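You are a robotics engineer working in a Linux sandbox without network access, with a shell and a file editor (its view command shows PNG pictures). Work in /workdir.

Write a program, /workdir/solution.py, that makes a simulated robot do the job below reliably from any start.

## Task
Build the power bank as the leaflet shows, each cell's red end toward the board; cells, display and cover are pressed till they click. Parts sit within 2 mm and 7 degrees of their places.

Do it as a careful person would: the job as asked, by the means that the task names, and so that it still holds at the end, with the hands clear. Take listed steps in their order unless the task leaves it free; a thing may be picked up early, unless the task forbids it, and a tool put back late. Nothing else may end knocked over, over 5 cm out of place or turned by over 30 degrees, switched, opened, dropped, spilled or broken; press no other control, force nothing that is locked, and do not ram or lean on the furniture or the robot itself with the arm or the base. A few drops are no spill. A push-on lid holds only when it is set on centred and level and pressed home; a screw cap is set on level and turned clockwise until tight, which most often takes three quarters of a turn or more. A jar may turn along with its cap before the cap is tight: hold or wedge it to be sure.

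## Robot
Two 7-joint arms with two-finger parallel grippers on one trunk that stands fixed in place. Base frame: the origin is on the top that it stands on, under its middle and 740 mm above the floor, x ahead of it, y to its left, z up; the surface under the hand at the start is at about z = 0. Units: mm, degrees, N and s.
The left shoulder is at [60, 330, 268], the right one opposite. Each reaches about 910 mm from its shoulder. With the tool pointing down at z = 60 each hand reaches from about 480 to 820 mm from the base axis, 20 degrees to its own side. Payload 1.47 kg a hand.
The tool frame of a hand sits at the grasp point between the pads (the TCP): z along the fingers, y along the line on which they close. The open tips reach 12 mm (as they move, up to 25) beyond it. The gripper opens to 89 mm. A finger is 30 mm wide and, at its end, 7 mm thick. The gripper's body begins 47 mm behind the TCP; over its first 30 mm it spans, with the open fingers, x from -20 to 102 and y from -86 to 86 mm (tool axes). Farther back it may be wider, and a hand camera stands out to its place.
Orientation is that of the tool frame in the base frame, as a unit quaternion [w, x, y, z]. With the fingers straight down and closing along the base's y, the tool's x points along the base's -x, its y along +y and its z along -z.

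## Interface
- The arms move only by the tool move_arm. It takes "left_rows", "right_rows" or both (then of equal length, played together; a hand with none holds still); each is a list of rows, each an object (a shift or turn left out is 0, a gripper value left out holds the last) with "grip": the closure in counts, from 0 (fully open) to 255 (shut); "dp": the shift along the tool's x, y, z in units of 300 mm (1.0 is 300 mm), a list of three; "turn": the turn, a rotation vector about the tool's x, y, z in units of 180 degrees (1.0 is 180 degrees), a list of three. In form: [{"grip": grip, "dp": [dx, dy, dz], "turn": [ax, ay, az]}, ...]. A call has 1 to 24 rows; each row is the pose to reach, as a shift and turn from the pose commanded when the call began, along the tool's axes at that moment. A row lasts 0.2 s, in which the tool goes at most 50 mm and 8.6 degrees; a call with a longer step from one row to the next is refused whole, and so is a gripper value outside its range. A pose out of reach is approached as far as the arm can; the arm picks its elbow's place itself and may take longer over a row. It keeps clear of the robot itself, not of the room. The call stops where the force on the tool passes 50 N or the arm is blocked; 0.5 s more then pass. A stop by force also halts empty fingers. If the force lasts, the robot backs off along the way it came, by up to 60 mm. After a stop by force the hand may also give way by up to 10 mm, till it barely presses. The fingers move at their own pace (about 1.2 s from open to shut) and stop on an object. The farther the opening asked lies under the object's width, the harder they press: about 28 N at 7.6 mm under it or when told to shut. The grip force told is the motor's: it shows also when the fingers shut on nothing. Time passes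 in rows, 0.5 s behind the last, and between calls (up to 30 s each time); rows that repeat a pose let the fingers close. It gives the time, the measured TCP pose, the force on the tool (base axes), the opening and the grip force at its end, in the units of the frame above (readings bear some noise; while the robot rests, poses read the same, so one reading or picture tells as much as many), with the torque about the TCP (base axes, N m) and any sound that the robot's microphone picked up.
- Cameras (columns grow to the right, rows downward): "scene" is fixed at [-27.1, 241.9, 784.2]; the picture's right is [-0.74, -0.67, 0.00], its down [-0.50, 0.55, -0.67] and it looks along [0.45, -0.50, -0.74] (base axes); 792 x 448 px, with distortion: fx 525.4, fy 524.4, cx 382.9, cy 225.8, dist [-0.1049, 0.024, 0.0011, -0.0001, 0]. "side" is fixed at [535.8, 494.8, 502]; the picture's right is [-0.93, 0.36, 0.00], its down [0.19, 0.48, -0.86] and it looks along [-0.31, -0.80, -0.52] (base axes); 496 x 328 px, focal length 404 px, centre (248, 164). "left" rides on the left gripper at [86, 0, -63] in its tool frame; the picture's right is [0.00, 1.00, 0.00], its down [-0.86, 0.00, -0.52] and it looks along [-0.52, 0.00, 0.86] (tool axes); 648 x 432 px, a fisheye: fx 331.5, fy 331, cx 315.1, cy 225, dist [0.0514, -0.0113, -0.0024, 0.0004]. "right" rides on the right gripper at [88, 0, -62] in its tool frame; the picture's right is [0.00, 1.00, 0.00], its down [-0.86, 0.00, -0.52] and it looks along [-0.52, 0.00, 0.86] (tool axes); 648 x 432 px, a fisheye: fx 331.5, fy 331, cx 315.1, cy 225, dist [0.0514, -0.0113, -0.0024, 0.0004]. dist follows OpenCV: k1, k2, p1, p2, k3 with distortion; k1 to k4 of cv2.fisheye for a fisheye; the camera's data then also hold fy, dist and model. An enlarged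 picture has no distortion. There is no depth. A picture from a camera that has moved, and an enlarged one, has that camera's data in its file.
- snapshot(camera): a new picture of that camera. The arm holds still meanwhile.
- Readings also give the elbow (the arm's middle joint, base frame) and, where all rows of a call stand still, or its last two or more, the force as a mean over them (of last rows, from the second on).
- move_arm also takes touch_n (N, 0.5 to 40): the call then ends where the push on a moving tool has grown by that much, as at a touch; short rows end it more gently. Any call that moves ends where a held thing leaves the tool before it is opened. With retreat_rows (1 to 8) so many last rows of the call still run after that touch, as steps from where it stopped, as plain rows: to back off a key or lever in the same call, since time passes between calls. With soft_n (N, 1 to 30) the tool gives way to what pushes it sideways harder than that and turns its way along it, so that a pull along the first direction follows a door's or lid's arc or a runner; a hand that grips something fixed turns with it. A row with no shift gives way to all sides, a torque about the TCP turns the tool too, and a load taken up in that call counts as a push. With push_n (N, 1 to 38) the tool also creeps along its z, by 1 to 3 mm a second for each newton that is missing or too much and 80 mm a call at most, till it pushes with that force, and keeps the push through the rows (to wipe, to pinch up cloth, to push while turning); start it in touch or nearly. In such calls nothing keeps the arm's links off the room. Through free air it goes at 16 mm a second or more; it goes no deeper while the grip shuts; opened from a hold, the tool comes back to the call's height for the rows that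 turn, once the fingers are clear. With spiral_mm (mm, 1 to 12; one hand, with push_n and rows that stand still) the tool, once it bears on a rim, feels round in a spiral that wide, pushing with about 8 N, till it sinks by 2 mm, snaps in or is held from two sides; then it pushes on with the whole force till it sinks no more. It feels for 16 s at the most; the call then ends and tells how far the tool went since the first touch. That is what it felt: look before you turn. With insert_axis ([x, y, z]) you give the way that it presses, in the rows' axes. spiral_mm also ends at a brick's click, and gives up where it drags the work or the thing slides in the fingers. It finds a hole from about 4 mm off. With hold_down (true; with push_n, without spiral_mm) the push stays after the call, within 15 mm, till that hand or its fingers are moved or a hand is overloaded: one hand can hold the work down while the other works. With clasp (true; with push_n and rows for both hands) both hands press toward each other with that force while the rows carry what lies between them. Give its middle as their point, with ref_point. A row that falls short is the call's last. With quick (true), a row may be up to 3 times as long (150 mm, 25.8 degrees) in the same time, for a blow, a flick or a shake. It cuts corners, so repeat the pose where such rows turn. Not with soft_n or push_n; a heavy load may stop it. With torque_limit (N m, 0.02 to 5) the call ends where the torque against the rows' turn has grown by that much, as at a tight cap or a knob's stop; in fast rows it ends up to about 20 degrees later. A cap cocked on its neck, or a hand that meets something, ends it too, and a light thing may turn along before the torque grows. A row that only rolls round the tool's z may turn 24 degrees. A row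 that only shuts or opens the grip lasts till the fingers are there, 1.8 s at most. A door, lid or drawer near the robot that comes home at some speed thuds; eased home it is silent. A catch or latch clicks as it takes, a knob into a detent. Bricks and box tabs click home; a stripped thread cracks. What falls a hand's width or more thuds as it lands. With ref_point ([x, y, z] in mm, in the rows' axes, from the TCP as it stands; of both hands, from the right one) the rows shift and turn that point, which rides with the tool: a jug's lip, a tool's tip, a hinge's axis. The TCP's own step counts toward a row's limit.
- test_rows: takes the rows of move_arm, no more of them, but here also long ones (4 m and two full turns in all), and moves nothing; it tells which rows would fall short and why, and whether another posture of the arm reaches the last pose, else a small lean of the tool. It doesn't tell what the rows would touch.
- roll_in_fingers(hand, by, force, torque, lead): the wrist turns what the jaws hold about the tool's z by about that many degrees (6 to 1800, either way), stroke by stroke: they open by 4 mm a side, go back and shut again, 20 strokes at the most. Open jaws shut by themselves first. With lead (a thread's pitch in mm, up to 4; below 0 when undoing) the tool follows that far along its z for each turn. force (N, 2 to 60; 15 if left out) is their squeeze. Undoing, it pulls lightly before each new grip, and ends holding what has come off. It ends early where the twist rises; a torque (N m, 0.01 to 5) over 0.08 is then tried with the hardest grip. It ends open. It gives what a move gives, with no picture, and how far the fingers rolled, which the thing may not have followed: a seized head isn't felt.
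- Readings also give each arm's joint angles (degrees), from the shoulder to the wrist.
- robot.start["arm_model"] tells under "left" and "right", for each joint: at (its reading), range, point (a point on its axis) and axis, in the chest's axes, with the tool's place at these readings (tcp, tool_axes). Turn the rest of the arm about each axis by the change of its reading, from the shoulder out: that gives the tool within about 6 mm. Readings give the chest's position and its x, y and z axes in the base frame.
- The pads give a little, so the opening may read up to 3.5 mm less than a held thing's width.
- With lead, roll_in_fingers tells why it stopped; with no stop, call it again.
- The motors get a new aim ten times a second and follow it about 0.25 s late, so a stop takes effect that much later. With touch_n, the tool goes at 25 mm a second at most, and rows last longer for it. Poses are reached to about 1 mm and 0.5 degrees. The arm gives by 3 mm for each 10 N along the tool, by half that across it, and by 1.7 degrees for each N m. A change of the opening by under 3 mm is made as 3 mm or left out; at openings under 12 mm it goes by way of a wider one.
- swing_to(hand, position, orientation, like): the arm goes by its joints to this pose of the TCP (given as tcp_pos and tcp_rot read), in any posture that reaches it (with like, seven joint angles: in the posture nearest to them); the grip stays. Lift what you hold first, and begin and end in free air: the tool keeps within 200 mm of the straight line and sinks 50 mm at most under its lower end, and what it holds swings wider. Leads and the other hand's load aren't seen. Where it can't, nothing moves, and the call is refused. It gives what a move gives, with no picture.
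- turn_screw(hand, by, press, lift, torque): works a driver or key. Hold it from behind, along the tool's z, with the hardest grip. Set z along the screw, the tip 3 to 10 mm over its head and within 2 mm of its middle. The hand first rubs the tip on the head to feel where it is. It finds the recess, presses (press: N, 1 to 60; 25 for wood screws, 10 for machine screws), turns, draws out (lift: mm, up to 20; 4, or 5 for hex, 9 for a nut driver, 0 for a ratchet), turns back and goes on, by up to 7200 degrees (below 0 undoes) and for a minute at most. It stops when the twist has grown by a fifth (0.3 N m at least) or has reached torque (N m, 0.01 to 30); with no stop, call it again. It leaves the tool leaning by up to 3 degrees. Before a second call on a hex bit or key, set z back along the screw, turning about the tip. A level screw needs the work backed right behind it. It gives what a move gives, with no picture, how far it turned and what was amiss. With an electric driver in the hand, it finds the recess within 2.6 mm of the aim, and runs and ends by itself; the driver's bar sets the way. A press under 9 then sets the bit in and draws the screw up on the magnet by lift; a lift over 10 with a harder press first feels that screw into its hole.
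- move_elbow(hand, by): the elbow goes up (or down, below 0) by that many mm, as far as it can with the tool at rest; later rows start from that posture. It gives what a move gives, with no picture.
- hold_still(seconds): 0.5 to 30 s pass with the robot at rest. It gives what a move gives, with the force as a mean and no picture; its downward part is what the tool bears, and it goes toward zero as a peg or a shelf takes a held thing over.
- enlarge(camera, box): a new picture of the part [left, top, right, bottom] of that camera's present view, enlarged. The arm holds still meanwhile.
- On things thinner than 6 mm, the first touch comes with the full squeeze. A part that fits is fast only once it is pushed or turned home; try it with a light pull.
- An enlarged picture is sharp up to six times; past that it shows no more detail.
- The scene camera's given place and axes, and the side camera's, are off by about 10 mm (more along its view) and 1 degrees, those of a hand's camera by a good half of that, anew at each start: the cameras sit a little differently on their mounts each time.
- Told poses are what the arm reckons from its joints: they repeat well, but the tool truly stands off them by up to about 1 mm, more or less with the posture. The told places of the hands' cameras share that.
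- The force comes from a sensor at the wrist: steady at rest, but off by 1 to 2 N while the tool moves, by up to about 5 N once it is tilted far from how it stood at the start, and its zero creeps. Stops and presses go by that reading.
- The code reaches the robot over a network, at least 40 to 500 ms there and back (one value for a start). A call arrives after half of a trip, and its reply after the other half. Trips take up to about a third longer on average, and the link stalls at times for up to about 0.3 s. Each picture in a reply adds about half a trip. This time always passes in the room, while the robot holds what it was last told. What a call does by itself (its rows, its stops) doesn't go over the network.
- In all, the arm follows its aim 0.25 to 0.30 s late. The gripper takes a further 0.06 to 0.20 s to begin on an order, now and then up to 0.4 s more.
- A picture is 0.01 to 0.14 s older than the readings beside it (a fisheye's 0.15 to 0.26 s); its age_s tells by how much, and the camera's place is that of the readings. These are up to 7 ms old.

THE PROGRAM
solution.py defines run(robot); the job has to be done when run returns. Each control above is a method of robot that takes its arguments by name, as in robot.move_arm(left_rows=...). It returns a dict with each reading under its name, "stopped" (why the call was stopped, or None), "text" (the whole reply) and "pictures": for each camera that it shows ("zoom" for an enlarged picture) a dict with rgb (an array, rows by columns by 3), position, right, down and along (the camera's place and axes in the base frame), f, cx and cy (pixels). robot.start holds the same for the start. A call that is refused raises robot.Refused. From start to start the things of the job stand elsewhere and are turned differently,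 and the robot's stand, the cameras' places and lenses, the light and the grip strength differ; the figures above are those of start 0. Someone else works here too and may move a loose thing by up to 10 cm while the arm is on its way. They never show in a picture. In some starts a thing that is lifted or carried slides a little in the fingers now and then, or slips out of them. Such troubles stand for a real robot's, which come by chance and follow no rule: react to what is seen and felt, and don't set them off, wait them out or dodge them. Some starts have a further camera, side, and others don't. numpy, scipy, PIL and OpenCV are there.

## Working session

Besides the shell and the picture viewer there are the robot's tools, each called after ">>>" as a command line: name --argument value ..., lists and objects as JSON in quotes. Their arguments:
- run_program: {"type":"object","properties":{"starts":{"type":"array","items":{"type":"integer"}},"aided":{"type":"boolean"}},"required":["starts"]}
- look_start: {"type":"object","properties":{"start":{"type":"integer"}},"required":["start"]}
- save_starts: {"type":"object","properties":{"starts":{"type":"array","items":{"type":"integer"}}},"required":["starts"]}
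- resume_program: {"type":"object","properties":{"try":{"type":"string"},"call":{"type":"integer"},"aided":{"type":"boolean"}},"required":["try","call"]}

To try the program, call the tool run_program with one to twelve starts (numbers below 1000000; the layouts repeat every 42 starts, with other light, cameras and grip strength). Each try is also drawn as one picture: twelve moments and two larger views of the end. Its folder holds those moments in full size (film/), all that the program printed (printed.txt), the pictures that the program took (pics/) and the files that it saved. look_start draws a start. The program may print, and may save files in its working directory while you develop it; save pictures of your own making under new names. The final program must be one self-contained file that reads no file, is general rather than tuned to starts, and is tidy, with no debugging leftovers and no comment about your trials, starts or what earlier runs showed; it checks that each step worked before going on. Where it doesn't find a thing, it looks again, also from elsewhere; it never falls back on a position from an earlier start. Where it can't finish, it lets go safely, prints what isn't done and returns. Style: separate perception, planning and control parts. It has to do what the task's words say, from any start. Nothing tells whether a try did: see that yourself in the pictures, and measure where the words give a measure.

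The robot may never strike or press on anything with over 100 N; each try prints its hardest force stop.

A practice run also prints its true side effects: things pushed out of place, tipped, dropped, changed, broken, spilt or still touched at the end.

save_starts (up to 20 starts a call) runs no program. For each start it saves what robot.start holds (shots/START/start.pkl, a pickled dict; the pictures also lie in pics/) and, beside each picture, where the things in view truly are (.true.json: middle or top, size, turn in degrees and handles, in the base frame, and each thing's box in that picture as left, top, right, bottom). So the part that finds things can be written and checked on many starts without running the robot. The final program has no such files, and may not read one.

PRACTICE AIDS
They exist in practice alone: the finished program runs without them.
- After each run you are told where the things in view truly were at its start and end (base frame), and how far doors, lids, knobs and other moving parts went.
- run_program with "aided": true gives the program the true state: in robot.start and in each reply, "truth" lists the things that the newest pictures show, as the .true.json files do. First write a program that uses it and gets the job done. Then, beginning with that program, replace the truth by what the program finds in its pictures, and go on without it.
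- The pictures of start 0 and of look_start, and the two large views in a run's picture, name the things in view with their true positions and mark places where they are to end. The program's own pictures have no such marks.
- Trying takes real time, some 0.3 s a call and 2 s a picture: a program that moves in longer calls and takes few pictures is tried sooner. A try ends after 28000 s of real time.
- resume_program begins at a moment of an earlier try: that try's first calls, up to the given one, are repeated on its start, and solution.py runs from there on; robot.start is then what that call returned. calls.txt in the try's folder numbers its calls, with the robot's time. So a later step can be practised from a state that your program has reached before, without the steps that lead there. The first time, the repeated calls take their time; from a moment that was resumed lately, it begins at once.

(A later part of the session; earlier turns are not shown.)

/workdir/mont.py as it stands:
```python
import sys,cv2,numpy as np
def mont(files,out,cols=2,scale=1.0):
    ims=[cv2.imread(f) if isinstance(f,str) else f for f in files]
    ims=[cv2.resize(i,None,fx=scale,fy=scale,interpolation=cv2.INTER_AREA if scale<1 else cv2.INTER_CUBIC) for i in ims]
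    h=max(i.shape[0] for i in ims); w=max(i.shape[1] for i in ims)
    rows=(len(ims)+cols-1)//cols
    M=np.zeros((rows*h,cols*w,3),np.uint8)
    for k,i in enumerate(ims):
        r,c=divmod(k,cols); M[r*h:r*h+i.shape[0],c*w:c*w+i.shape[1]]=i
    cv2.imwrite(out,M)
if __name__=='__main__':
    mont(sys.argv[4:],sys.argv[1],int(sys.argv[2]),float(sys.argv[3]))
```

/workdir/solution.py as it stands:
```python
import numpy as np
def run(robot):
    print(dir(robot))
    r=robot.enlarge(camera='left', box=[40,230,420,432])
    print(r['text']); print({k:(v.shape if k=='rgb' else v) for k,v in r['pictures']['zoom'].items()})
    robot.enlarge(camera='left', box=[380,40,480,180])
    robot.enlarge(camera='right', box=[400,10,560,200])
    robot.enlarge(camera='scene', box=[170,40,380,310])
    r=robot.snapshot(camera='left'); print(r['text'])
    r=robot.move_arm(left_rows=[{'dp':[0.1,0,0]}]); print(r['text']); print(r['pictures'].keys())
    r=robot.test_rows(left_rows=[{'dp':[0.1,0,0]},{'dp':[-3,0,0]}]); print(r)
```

View /workdir/tmp/a.png

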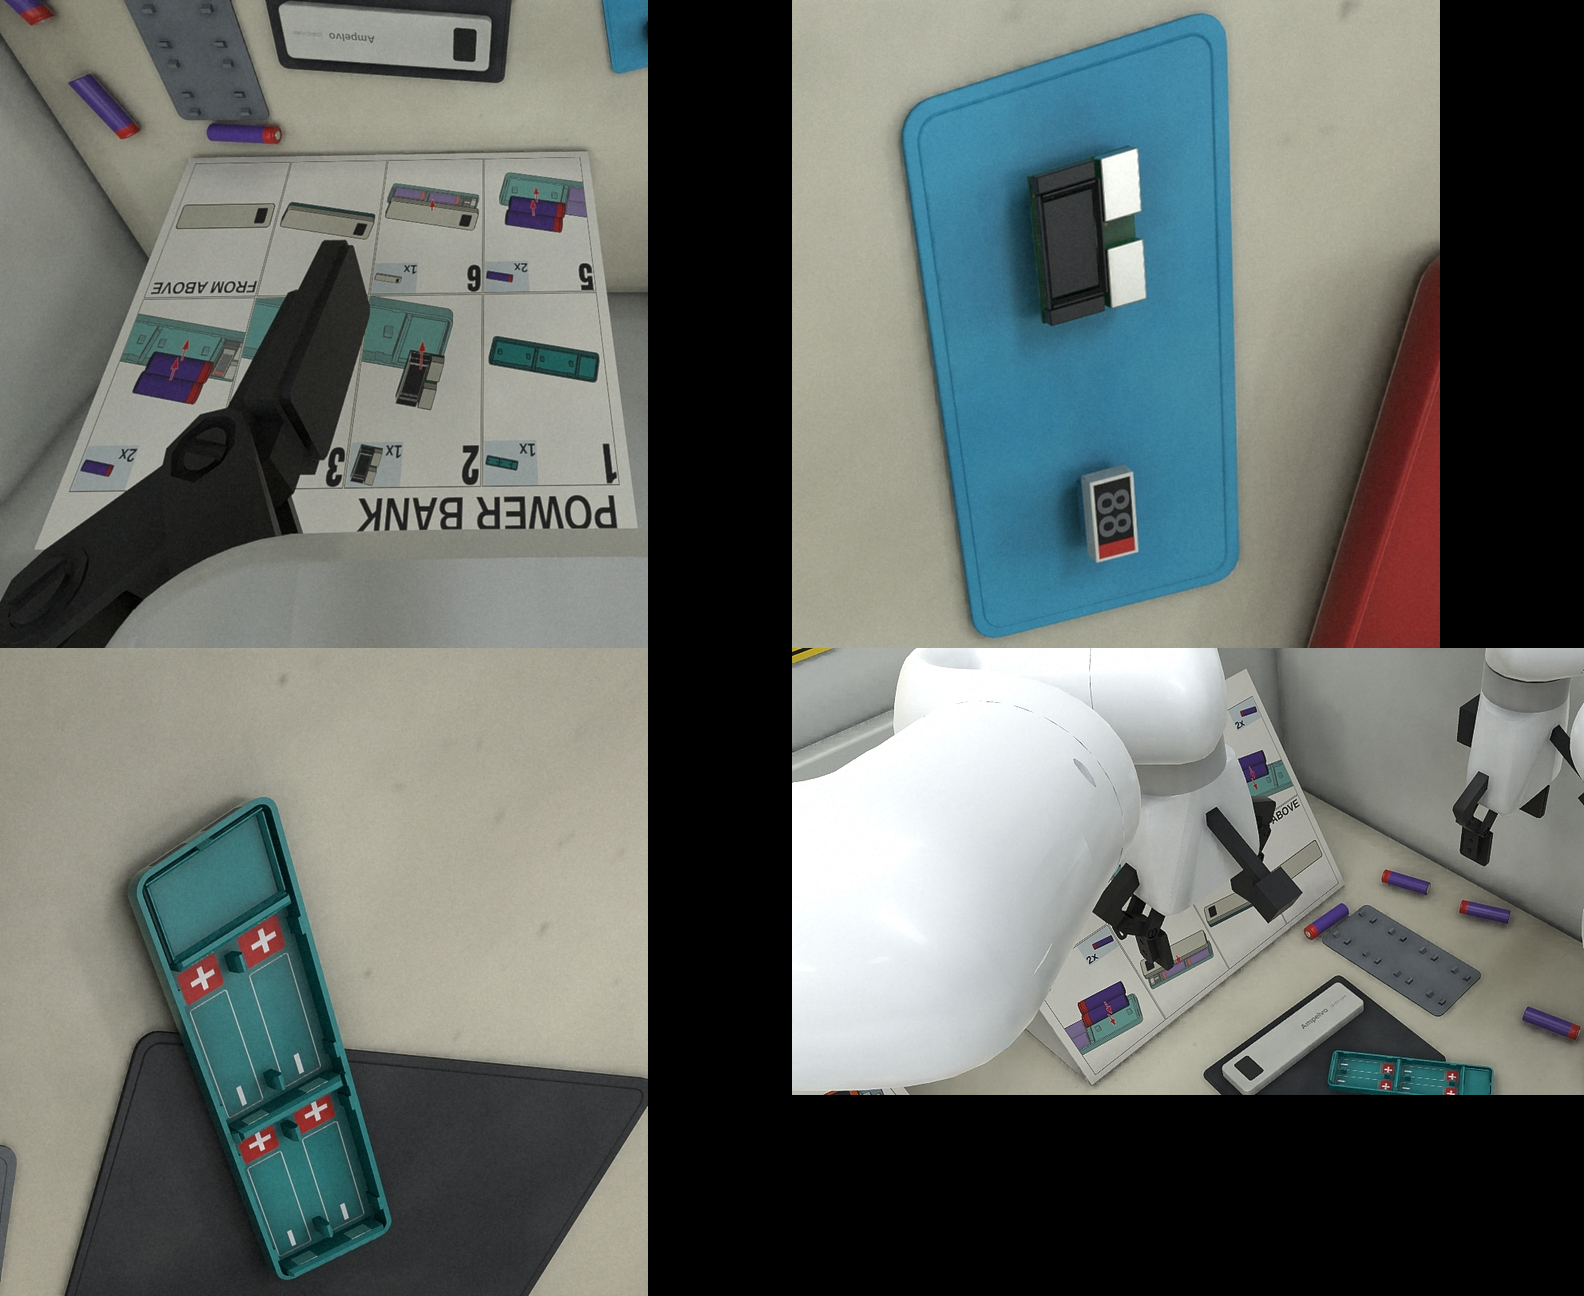

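View /workdir/runs/003_start0/film.png

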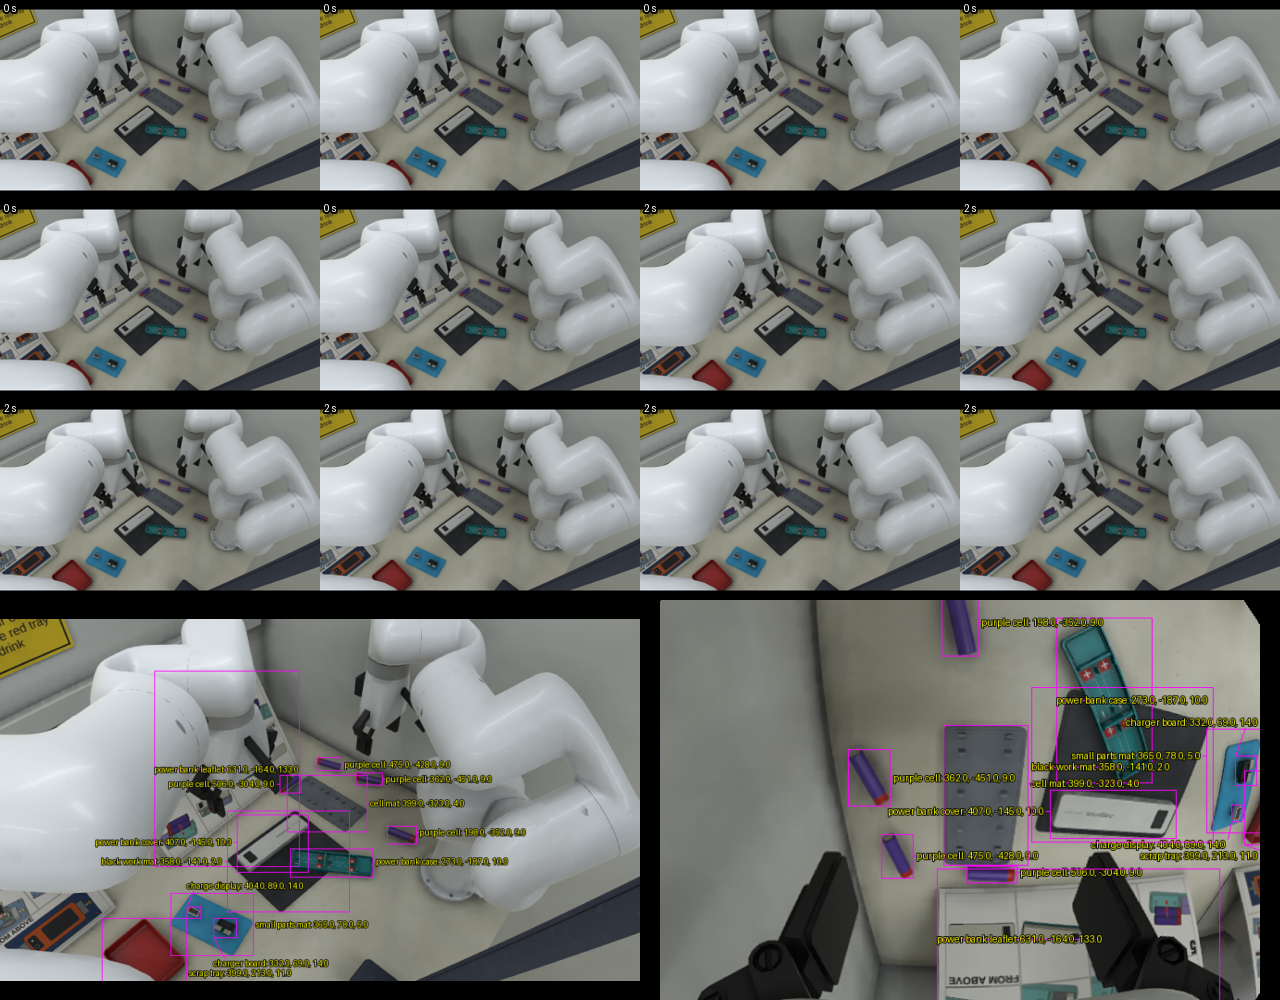

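```bash
cd /workdir; cat > lib0.py <<'E'
import numpy as np, cv2, pickle
from scipy.spatial.transform import Rotation as Rot
def q2R(q): return Rot.from_quat([q[1],q[2],q[3],q[0]]).as_matrix()
def Rz(d): return Rot.from_euler('z',d,degrees=True).as_matrix()
DOWN=np.diag([-1.,1,-1])
class Arm:
    def __init__(s,robot,side):
        s.r=robot; s.side=side; s.last=robot.start
        s.p=np.array(robot.start[side+'_tcp_pos'],float); s.R=q2R(robot.start[side+'_tcp_rot'])
    def upd(s,r):
        s.last=r; s.p=np.array(r[s.side+'_tcp_pos'],float); s.R=q2R(r[s.side+'_tcp_rot'])
    def go(s,p=None,R=None,grip=None,step=40,**kw):
        p=s.p if p is None else np.array(p,float); R=s.R if R is None else R
        while True:
            dp=s.R.T@(p-s.p); rv=Rot.from_matrix(s.R.T@R).as_rotvec(degrees=True)
            n=max(1,int(np.ceil(np.linalg.norm(dp)/step)),int(np.ceil(np.linalg.norm(rv)/8)))
            rows=[{'dp':list(dp*k/n/300),'turn':list(rv*k/n/180)} for k in range(1,min(n,24)+1)]
            if grip is not None:
                for w in rows: w['grip']=grip
            r=s.r.move_arm(**{s.side+'_rows':rows},**kw); s.upd(r)
            if n<=24 or r['stopped']: break
        if r['stopped']: print('stopped',r['stopped'])
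        return r
def fish(pic,P):
    P=np.atleast_2d(P)-pic['position']
    X=np.stack([P@pic['right'],P@pic['down'],P@pic['along']],-1)
    if pic.get('model')=='fisheye':
        r=np.hypot(X[:,0],X[:,1]); t=np.arctan2(r,X[:,2]); k=pic['dist']
        td=t*(1+k[0]*t**2+k[1]*t**4+k[2]*t**6+k[3]*t**8); x=X[:,0]/r*td; y=X[:,1]/r*td
    else:
        x=X[:,0]/X[:,2]; y=X[:,1]/X[:,2]
        if pic.get('model')=='radial':
            k=pic['dist']; r2=x*x+y*y; g=1+k[0]*r2+k[1]*r2*r2+k[4]*r2**3
            x,y=x*g+2*k[2]*x*y+k[3]*(r2+2*x*x),y*g+k[2]*(r2+2*y*y)+2*k[3]*x*y
    return np.stack([pic['f']*x+pic['cx'],pic.get('fy',pic['f'])*y+pic['cy']],-1)
E
cat > ex.py <<'E'
def run(robot):
    L=Arm(robot,'left'); Rr=Arm(robot,'right')
    L.go([300,200,300])
    r=robot.snapshot(camera='scene')
    for b in ([150,130,250,230],[180,80,270,180],[230,60,330,160],[190,190,290,290],[250,140,350,240]):
        robot.enlarge(camera='scene',box=b)
    # look at leaflet with the left hand
    Rt=DOWN@Rot.from_euler('y',-25,degrees=True).as_matrix()
    print(Rt)
    r=L.go([400,-130,230],Rt); print(r['text'])
    robot.snapshot(camera='left')
E
cat lib0.py ex.py > solution.py
```

```text
(no output)
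```

>>> run_program --starts '[1]' --aided true

```text
start 1: the program ran to its end; ended at 7 s after 9 calls; force stops 0; side effects: none; picture: runs/004_start1/film.png
truly, at the start (base frame, mm): power bank case middle [268.0, -78.0, 9.0], turned -24.0 degrees; charger board middle [294.0, 80.0, 14.0], turned -114.0 degrees; purple cell middle [187.0, -334.0, 9.0], turned -56.0 degrees; purple cell middle [472.0, -270.0, 11.0], turned 36.0 degrees; purple cell middle [470.0, -376.0, 11.0], turned -97.0 degrees; purple cell middle [313.0, -168.0, 12.0], turned 180.0 degrees; charge display middle [362.0, 50.0, 14.0], turned -114.0 degrees; power bank cover middle [323.0, -220.0, 9.0], turned 0.0 degrees; cell mat middle [399.0, -323.0, 4.0], turned -90.0 degrees; power bank leaflet middle [643.0, -185.0, 133.0], turned -88.0 degrees; black work mat middle [397.0, -127.0, 2.0], turned -91.0 degrees; small parts mat middle [325.0, 66.0, 5.0], turned -114.0 degrees; scrap tray middle [399.0, 213.0, 11.0], turned -90.0 degrees
truly, at the end (base frame, mm): power bank case middle [268.0, -78.0, 9.0], turned -24.0 degrees; charger board middle [294.0, 80.0, 14.0], turned -114.0 degrees; purple cell middle [187.0, -334.0, 9.0], turned -56.0 degrees; purple cell middle [472.0, -270.0, 11.0], turned 36.0 degrees; purple cell middle [470.0, -376.0, 11.0], turned -97.0 degrees; purple cell middle [313.0, -168.0, 12.0], turned 180.0 degrees; charge display middle [362.0, 50.0, 14.0], turned -114.0 degrees; power bank cover middle [323.0, -220.0, 9.0], turned 0.0 degrees; black work mat middle [397.0, -127.0, 2.0], turned -91.0 degrees; cell mat middle [399.0, -323.0, 4.0], turned -90.0 degrees; power bank leaflet middle [643.0, -185.0, 133.0],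 turned -88.0 degrees; small parts mat middle [325.0, 66.0, 5.0], turned -114.0 degrees; scrap tray middle [399.0, 213.0, 11.0], turned -90.0 degrees
[[-0.90630779  0.          0.42261826]
 [ 0.          1.          0.        ]
 [-0.42261826  0.         -0.90630779]]
clock: 6.7
left_tcp_pos: [400.7, -129.2, 230.3]
left_tcp_rot: [0.215, 0.0, 0.977, 0.002]
left_wrist_force: [0.0, -0.5, -0.6]
left_torque: [0.09, -0.01, 0.04]
left_width: 88.9
left_finger_force: 0.1
left_joint angles: [32.6, 12.8, 30.3, 107.3, -35.3, 54.6, -99.3]
left_elbow: [138.1, 248.9, 543.9]
right_tcp_pos: [281.2, -368.2, 241.6]
right_tcp_rot: [0.001, 0.001, 1.0, -0.001]
right_wrist_force: [0.1, 0.0, 0.1]
right_torque: [0.0, 0.01, 0.0]
right_width: 88.9
right_finger_force: 0.1
right_joint angles: [-52.7, -63.1, 29.8, 153.8, 26.4, 86.1, 140.0]
right_elbow: [-64.9, -123.0, 440.9]
left joints allow a turn about the tool's z of: [80.0, -280.0]
chest position: [-0.0, -0.1, 268.1]
chest axes: [[1.0, 0.0, 0.0], [0.0, 1.0, 0.0], [0.0, 0.0, 1.0]]
```

```bash
cd /workdir; ls runs/004_start1/pics/; python3 mont.py tmp/a.png 3 1 runs/004_start1/pics/00[2-6]_zoom.png runs/004_start1/pics/007_left.png
```

```text
000_left.json
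000_left.png
000_right.json
000_right.png
000_scene.json
000_scene.png
000_side.json
000_side.png
002_scene.json
002_scene.png
003_zoom.json
003_zoom.png
004_zoom.json
004_zoom.png
005_zoom.json
005_zoom.png
006_zoom.json
006_zoom.png
007_zoom.json
007_zoom.png
009_left.json
009_left.png[ WARN:0@0.039] global loadsave.cpp:275 findDecoder imread_('runs/004_start1/pics/007_left.png'): can't open/read file: check file path/integrity
Traceback (most recent call last):
  File "/workdir/mont.py", line 12, in <module>
    mont(sys.argv[4:],sys.argv[1],int(sys.argv[2]),float(sys.argv[3]))
    ~~~~^^^^^^^^^^^^^^^^^^^^^^^^^^^^^^^^^^^^^^^^^^^^^^^^^^^^^^^^^^^^^^
  File "/workdir/mont.py", line 4, in mont
    ims=[cv2.resize(i,None,fx=scale,fy=scale,interpolation=cv2.INTER_AREA if scale<1 else cv2.INTER_CUBIC) for i in ims]
         ~~~~~~~~~~^^^^^^^^^^^^^^^^^^^^^^^^^^^^^^^^^^^^^^^^^^^^^^^^^^^^^^^^^^^^^^^^^^^^^^^^^^^^^^^^^^^^^^^
cv2.error: OpenCV(4.12.0) /io/opencv/modules/imgproc/src/resize.cpp:4208: error: (-215:Assertion failed) !ssize.empty() in function 'resize'
```

View /workdir/tmp/a.png

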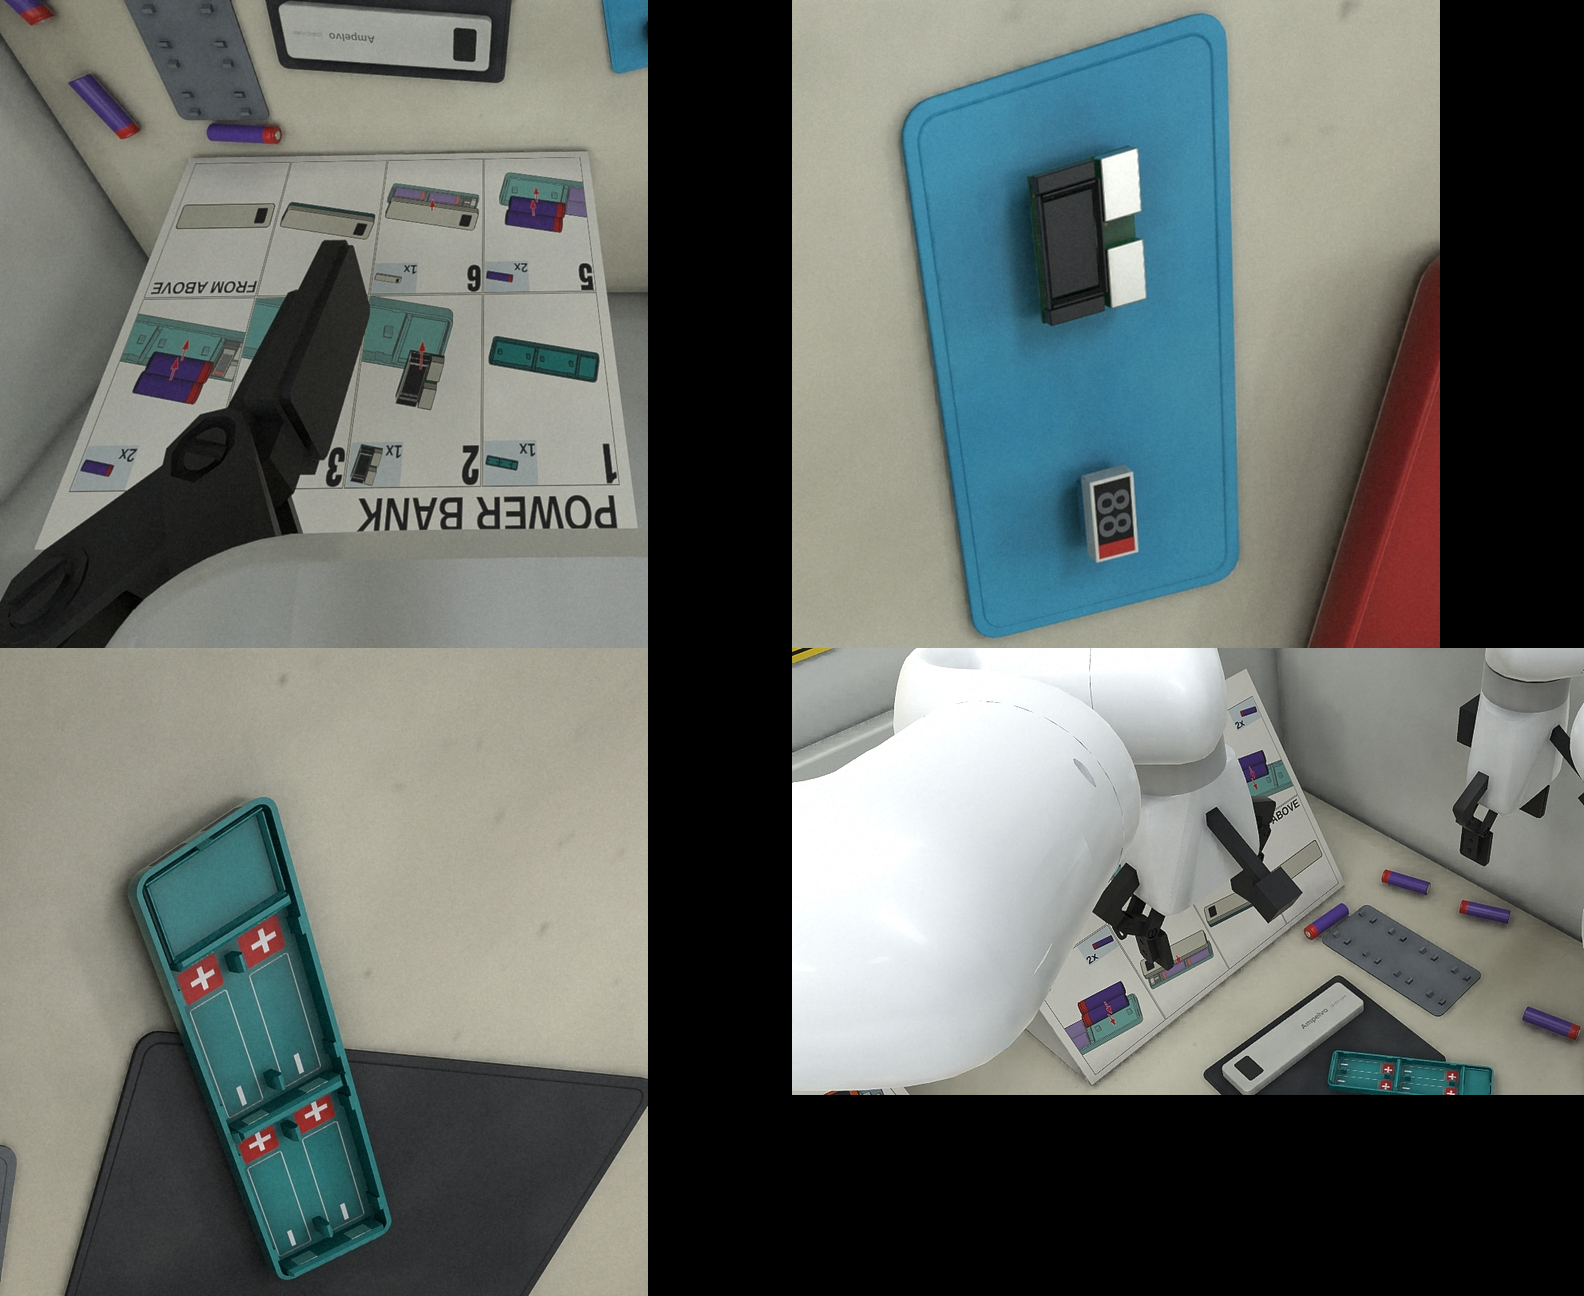

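```bash
cd /workdir; python3 mont.py tmp/a.png 3 1 runs/004_start1/pics/00[3-7]_zoom.png runs/004_start1/pics/009_left.png
```

```text
(no output)
```

View /workdir/tmp/a.png

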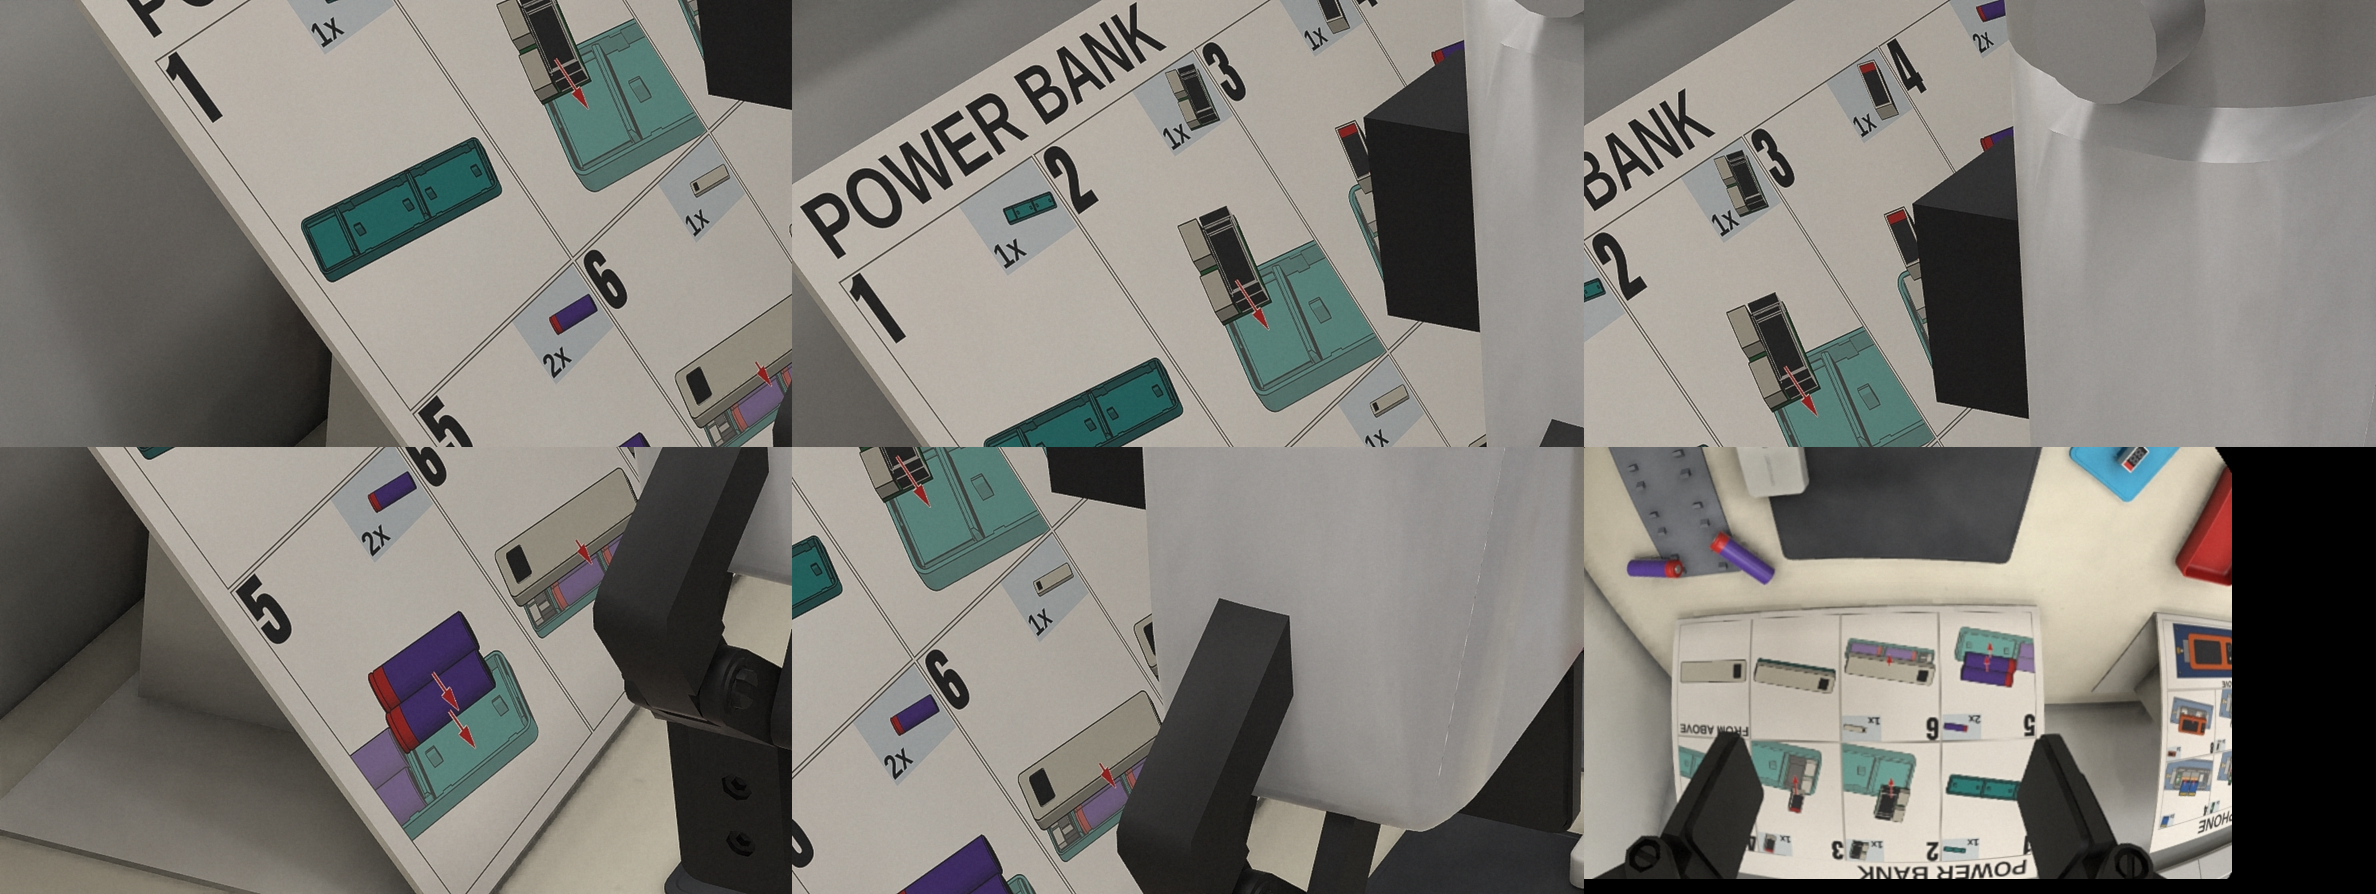

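```bash
cd /workdir; cat >> lib0.py <<'E'
def zoom_at(robot,cam,pic,P,half):
    u=fish(pic,np.array(P,float))[0]
    return robot.enlarge(camera=cam,box=[float(u[0]-half),float(u[1]-half),float(u[0]+half),float(u[1]+half)])
def thing(r,name):
    return [t for t in r['truth'] if t['name']==name]
CAMP=np.array([86,0,-63.]); 
def view_pose(target,yaw,dist,tilt=0):
    # tool pose with the camera looking at target; tilt = the view's angle from vertical
    R=Rz(yaw)@DOWN@Rot.from_euler('y',31.06-tilt,degrees=True).as_matrix()
    along=R@np.array([-0.516,0,0.857])
    return np.array(target)-along*dist-R@CAMP,R
E
cat > ex.py <<'E'
def run(robot):
    L=Arm(robot,'left'); Rr=Arm(robot,'right')
    Rt=DOWN@Rot.from_euler('y',-25,degrees=True).as_matrix()
    r=L.go([440,-190,260],Rt)
    pic=robot.snapshot(camera='left')['pictures']['left']
    for P in ([640,-30,170],[640,-133,170],[640,-236,170],[640,-340,170],[580,-236,60],[580,-133,60]):
        zoom_at(robot,'left',pic,P,58)
    L.go([350,-100,260],DOWN)
    T=robot.start['truth']
    for name,half in (('charger board',54),('charge display',54)):
        c=np.array(thing(robot.start,name)[0]['centre'])
        for yaw,tilt in ((-24,0),(-24,35),(-114,35)):
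            p,R=view_pose(c,yaw,170,tilt)
            r=L.go(p,R); print(p,r['left_tcp_pos'],r['left_joint angles'])
            pic=robot.snapshot(camera='left')['pictures']['left']
            zoom_at(robot,'left',pic,c,half)
    c=np.array(thing(robot.start,'power bank case')[0]['centre']); a=np.radians(-24); ax=np.array([np.cos(a),np.sin(a),0])
    for yaw,tilt in ((-114,0),(-114,35),(-24,35)):
        for s in (-60,0,60):
            p,R=view_pose(c+s*ax,yaw,180,tilt)
            r=L.go(p,R); print(p,r['left_tcp_pos'],r['left_joint angles'])
            pic=robot.snapshot(camera='left')['pictures']['left']
            zoom_at(robot,'left',pic,c+s*ax,70)
E
cat lib0.py ex.py > solution.py
```

```text
(no output)
```

>>> run_program --starts '[1]' --aided true

```text
start 1: the program ran to its end; ended at 32 s after 54 calls; force stops 0; side effects: none; picture: runs/005_start1/film.png
truly, at the start (base frame, mm): power bank case middle [268.0, -78.0, 9.0], turned -24.0 degrees; charger board middle [294.0, 80.0, 14.0], turned -114.0 degrees; purple cell middle [187.0, -334.0, 9.0], turned -56.0 degrees; purple cell middle [472.0, -270.0, 11.0], turned 36.0 degrees; purple cell middle [470.0, -376.0, 11.0], turned -97.0 degrees; purple cell middle [313.0, -168.0, 12.0], turned 180.0 degrees; charge display middle [362.0, 50.0, 14.0], turned -114.0 degrees; power bank cover middle [323.0, -220.0, 9.0], turned 0.0 degrees; cell mat middle [399.0, -323.0, 4.0], turned -90.0 degrees; power bank leaflet middle [643.0, -185.0, 133.0], turned -88.0 degrees; black work mat middle [397.0, -127.0, 2.0], turned -91.0 degrees; small parts mat middle [325.0, 66.0, 5.0], turned -114.0 degrees; scrap tray middle [399.0, 213.0, 11.0], turned -90.0 degrees
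truly, at the end (base frame, mm): power bank case middle [268.0, -78.0, 9.0], turned -24.0 degrees; charger board middle [294.0, 80.0, 14.0], turned -114.0 degrees; purple cell middle [187.0, -334.0, 9.0], turned -56.0 degrees; purple cell middle [472.0, -270.0, 11.0], turned 36.0 degrees; purple cell middle [470.0, -376.0, 11.0], turned -97.0 degrees; purple cell middle [313.0, -168.0, 12.0], turned 180.0 degrees; charge display middle [362.0, 50.0, 14.0], turned -114.0 degrees; power bank cover middle [323.0, -220.0, 9.0], turned 0.0 degrees; black work mat middle [397.0, -127.0, 2.0], turned -91.0 degrees; small parts mat middle [325.0, 66.0, 5.0], turned -114.0 degrees; cell mat middle [399.0, -323.0, 4.0], turned -90.0 degrees; power bank leaflet middle [643.0, -185.0, 133.0], turned -88.0 degrees; scrap tray middle [399.0, 213.0, 11.0], turned -90.0 degrees
[331.62829816  63.24680228  85.72193558] [329.7, 65.0, 86.6] [25.0, 19.2, 15.6, 117.6, 4.0, 74.2, -164.7]
[287.24185316  83.00892083  96.37638221] [288.1, 82.5, 97.1] [28.9, -15.6, 20.4, 157.5, 6.9, 33.7, -161.0]
[297.00892083  86.75814684  96.37638221] [296.2, 86.2, 96.9] [135.4, -110.0, -72.4, 147.9, -86.5, 112.3, -175.4]
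[399.62829816  33.24680228  85.72193558] [398.4, 34.1, 85.9] [162.7, -88.9, -83.9, 93.5, -62.0, 113.9, -120.7]
[355.24185316  53.00892083  96.37638221] [356.0, 51.8, 95.4] [139.9, -89.2, -78.1, 136.8, -84.7, 96.3, -106.8]
[365.00892083  56.75814684  96.37638221] [362.0, 55.1, 96.0] [140.4, -101.1, -74.9, 135.1, -87.5, 104.6, -175.2]
[196.43351812 -91.22534994  90.72545987] [257.7, -36.5, 93.4] [175.6, -64.1, -89.8, 120.1, -66.5, 96.1, -171.7]
[ 251.24624558 -115.62954852   90.72545987] [257.8, -36.4, 93.4] [175.2, -64.4, -89.6, 120.4, -66.6, 95.8, -171.7]
[ 306.05897304 -140.03374711   90.72545987] [257.9, -36.4, 93.4] [175.2, -64.4, -89.6, 120.3, -66.6, 95.8, -171.7]
[218.52950509 -41.59695065  99.57157463] [218.5, -42.0, 99.8] [161.9, -91.2, -77.5, 136.2, -82.3, 95.5, -175.2]
[273.34223255 -66.00114924  99.57157463] [224.7, -45.2, 99.4] [166.7, -107.4, -71.8, 134.6, -90.4, 110.9, -175.5]
[328.15496001 -90.40534782  99.57157463] [225.5, -44.9, 99.3] [166.0, -105.2, -72.7, 134.5, -89.3, 109.0, -175.5]
[201.18842178 -48.25356886  99.57157463] [201.0, -49.2, 99.0] [167.6, -87.5, -77.6, 135.9, -83.2, 97.5, -80.1]
[256.00114924 -72.65776745  99.57157463] [256.7, -72.0, 99.6] [168.1, -87.5, -78.8, 127.4, -84.9, 97.4, -88.3]
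[310.81387669 -97.06196603  99.57157463] [310.7, -97.1, 100.9] [170.4, -87.2, -80.0, 117.9, -86.8, 96.9, -95.2]
```

```bash
cd /workdir; python3 - <<'E'
import glob,cv2
from mont import mont
f=sorted(glob.glob('runs/005_start1/pics/*_zoom.png')); print(len(f))
mont([cv2.imread(x)[::-1,::-1].copy() for x in f[:6]],'tmp/a.png',3,1)
mont(f[6:12],'tmp/b.png',3,1)
mont(f[12:],'tmp/c.png',3,1)
E
```

```text
21
```

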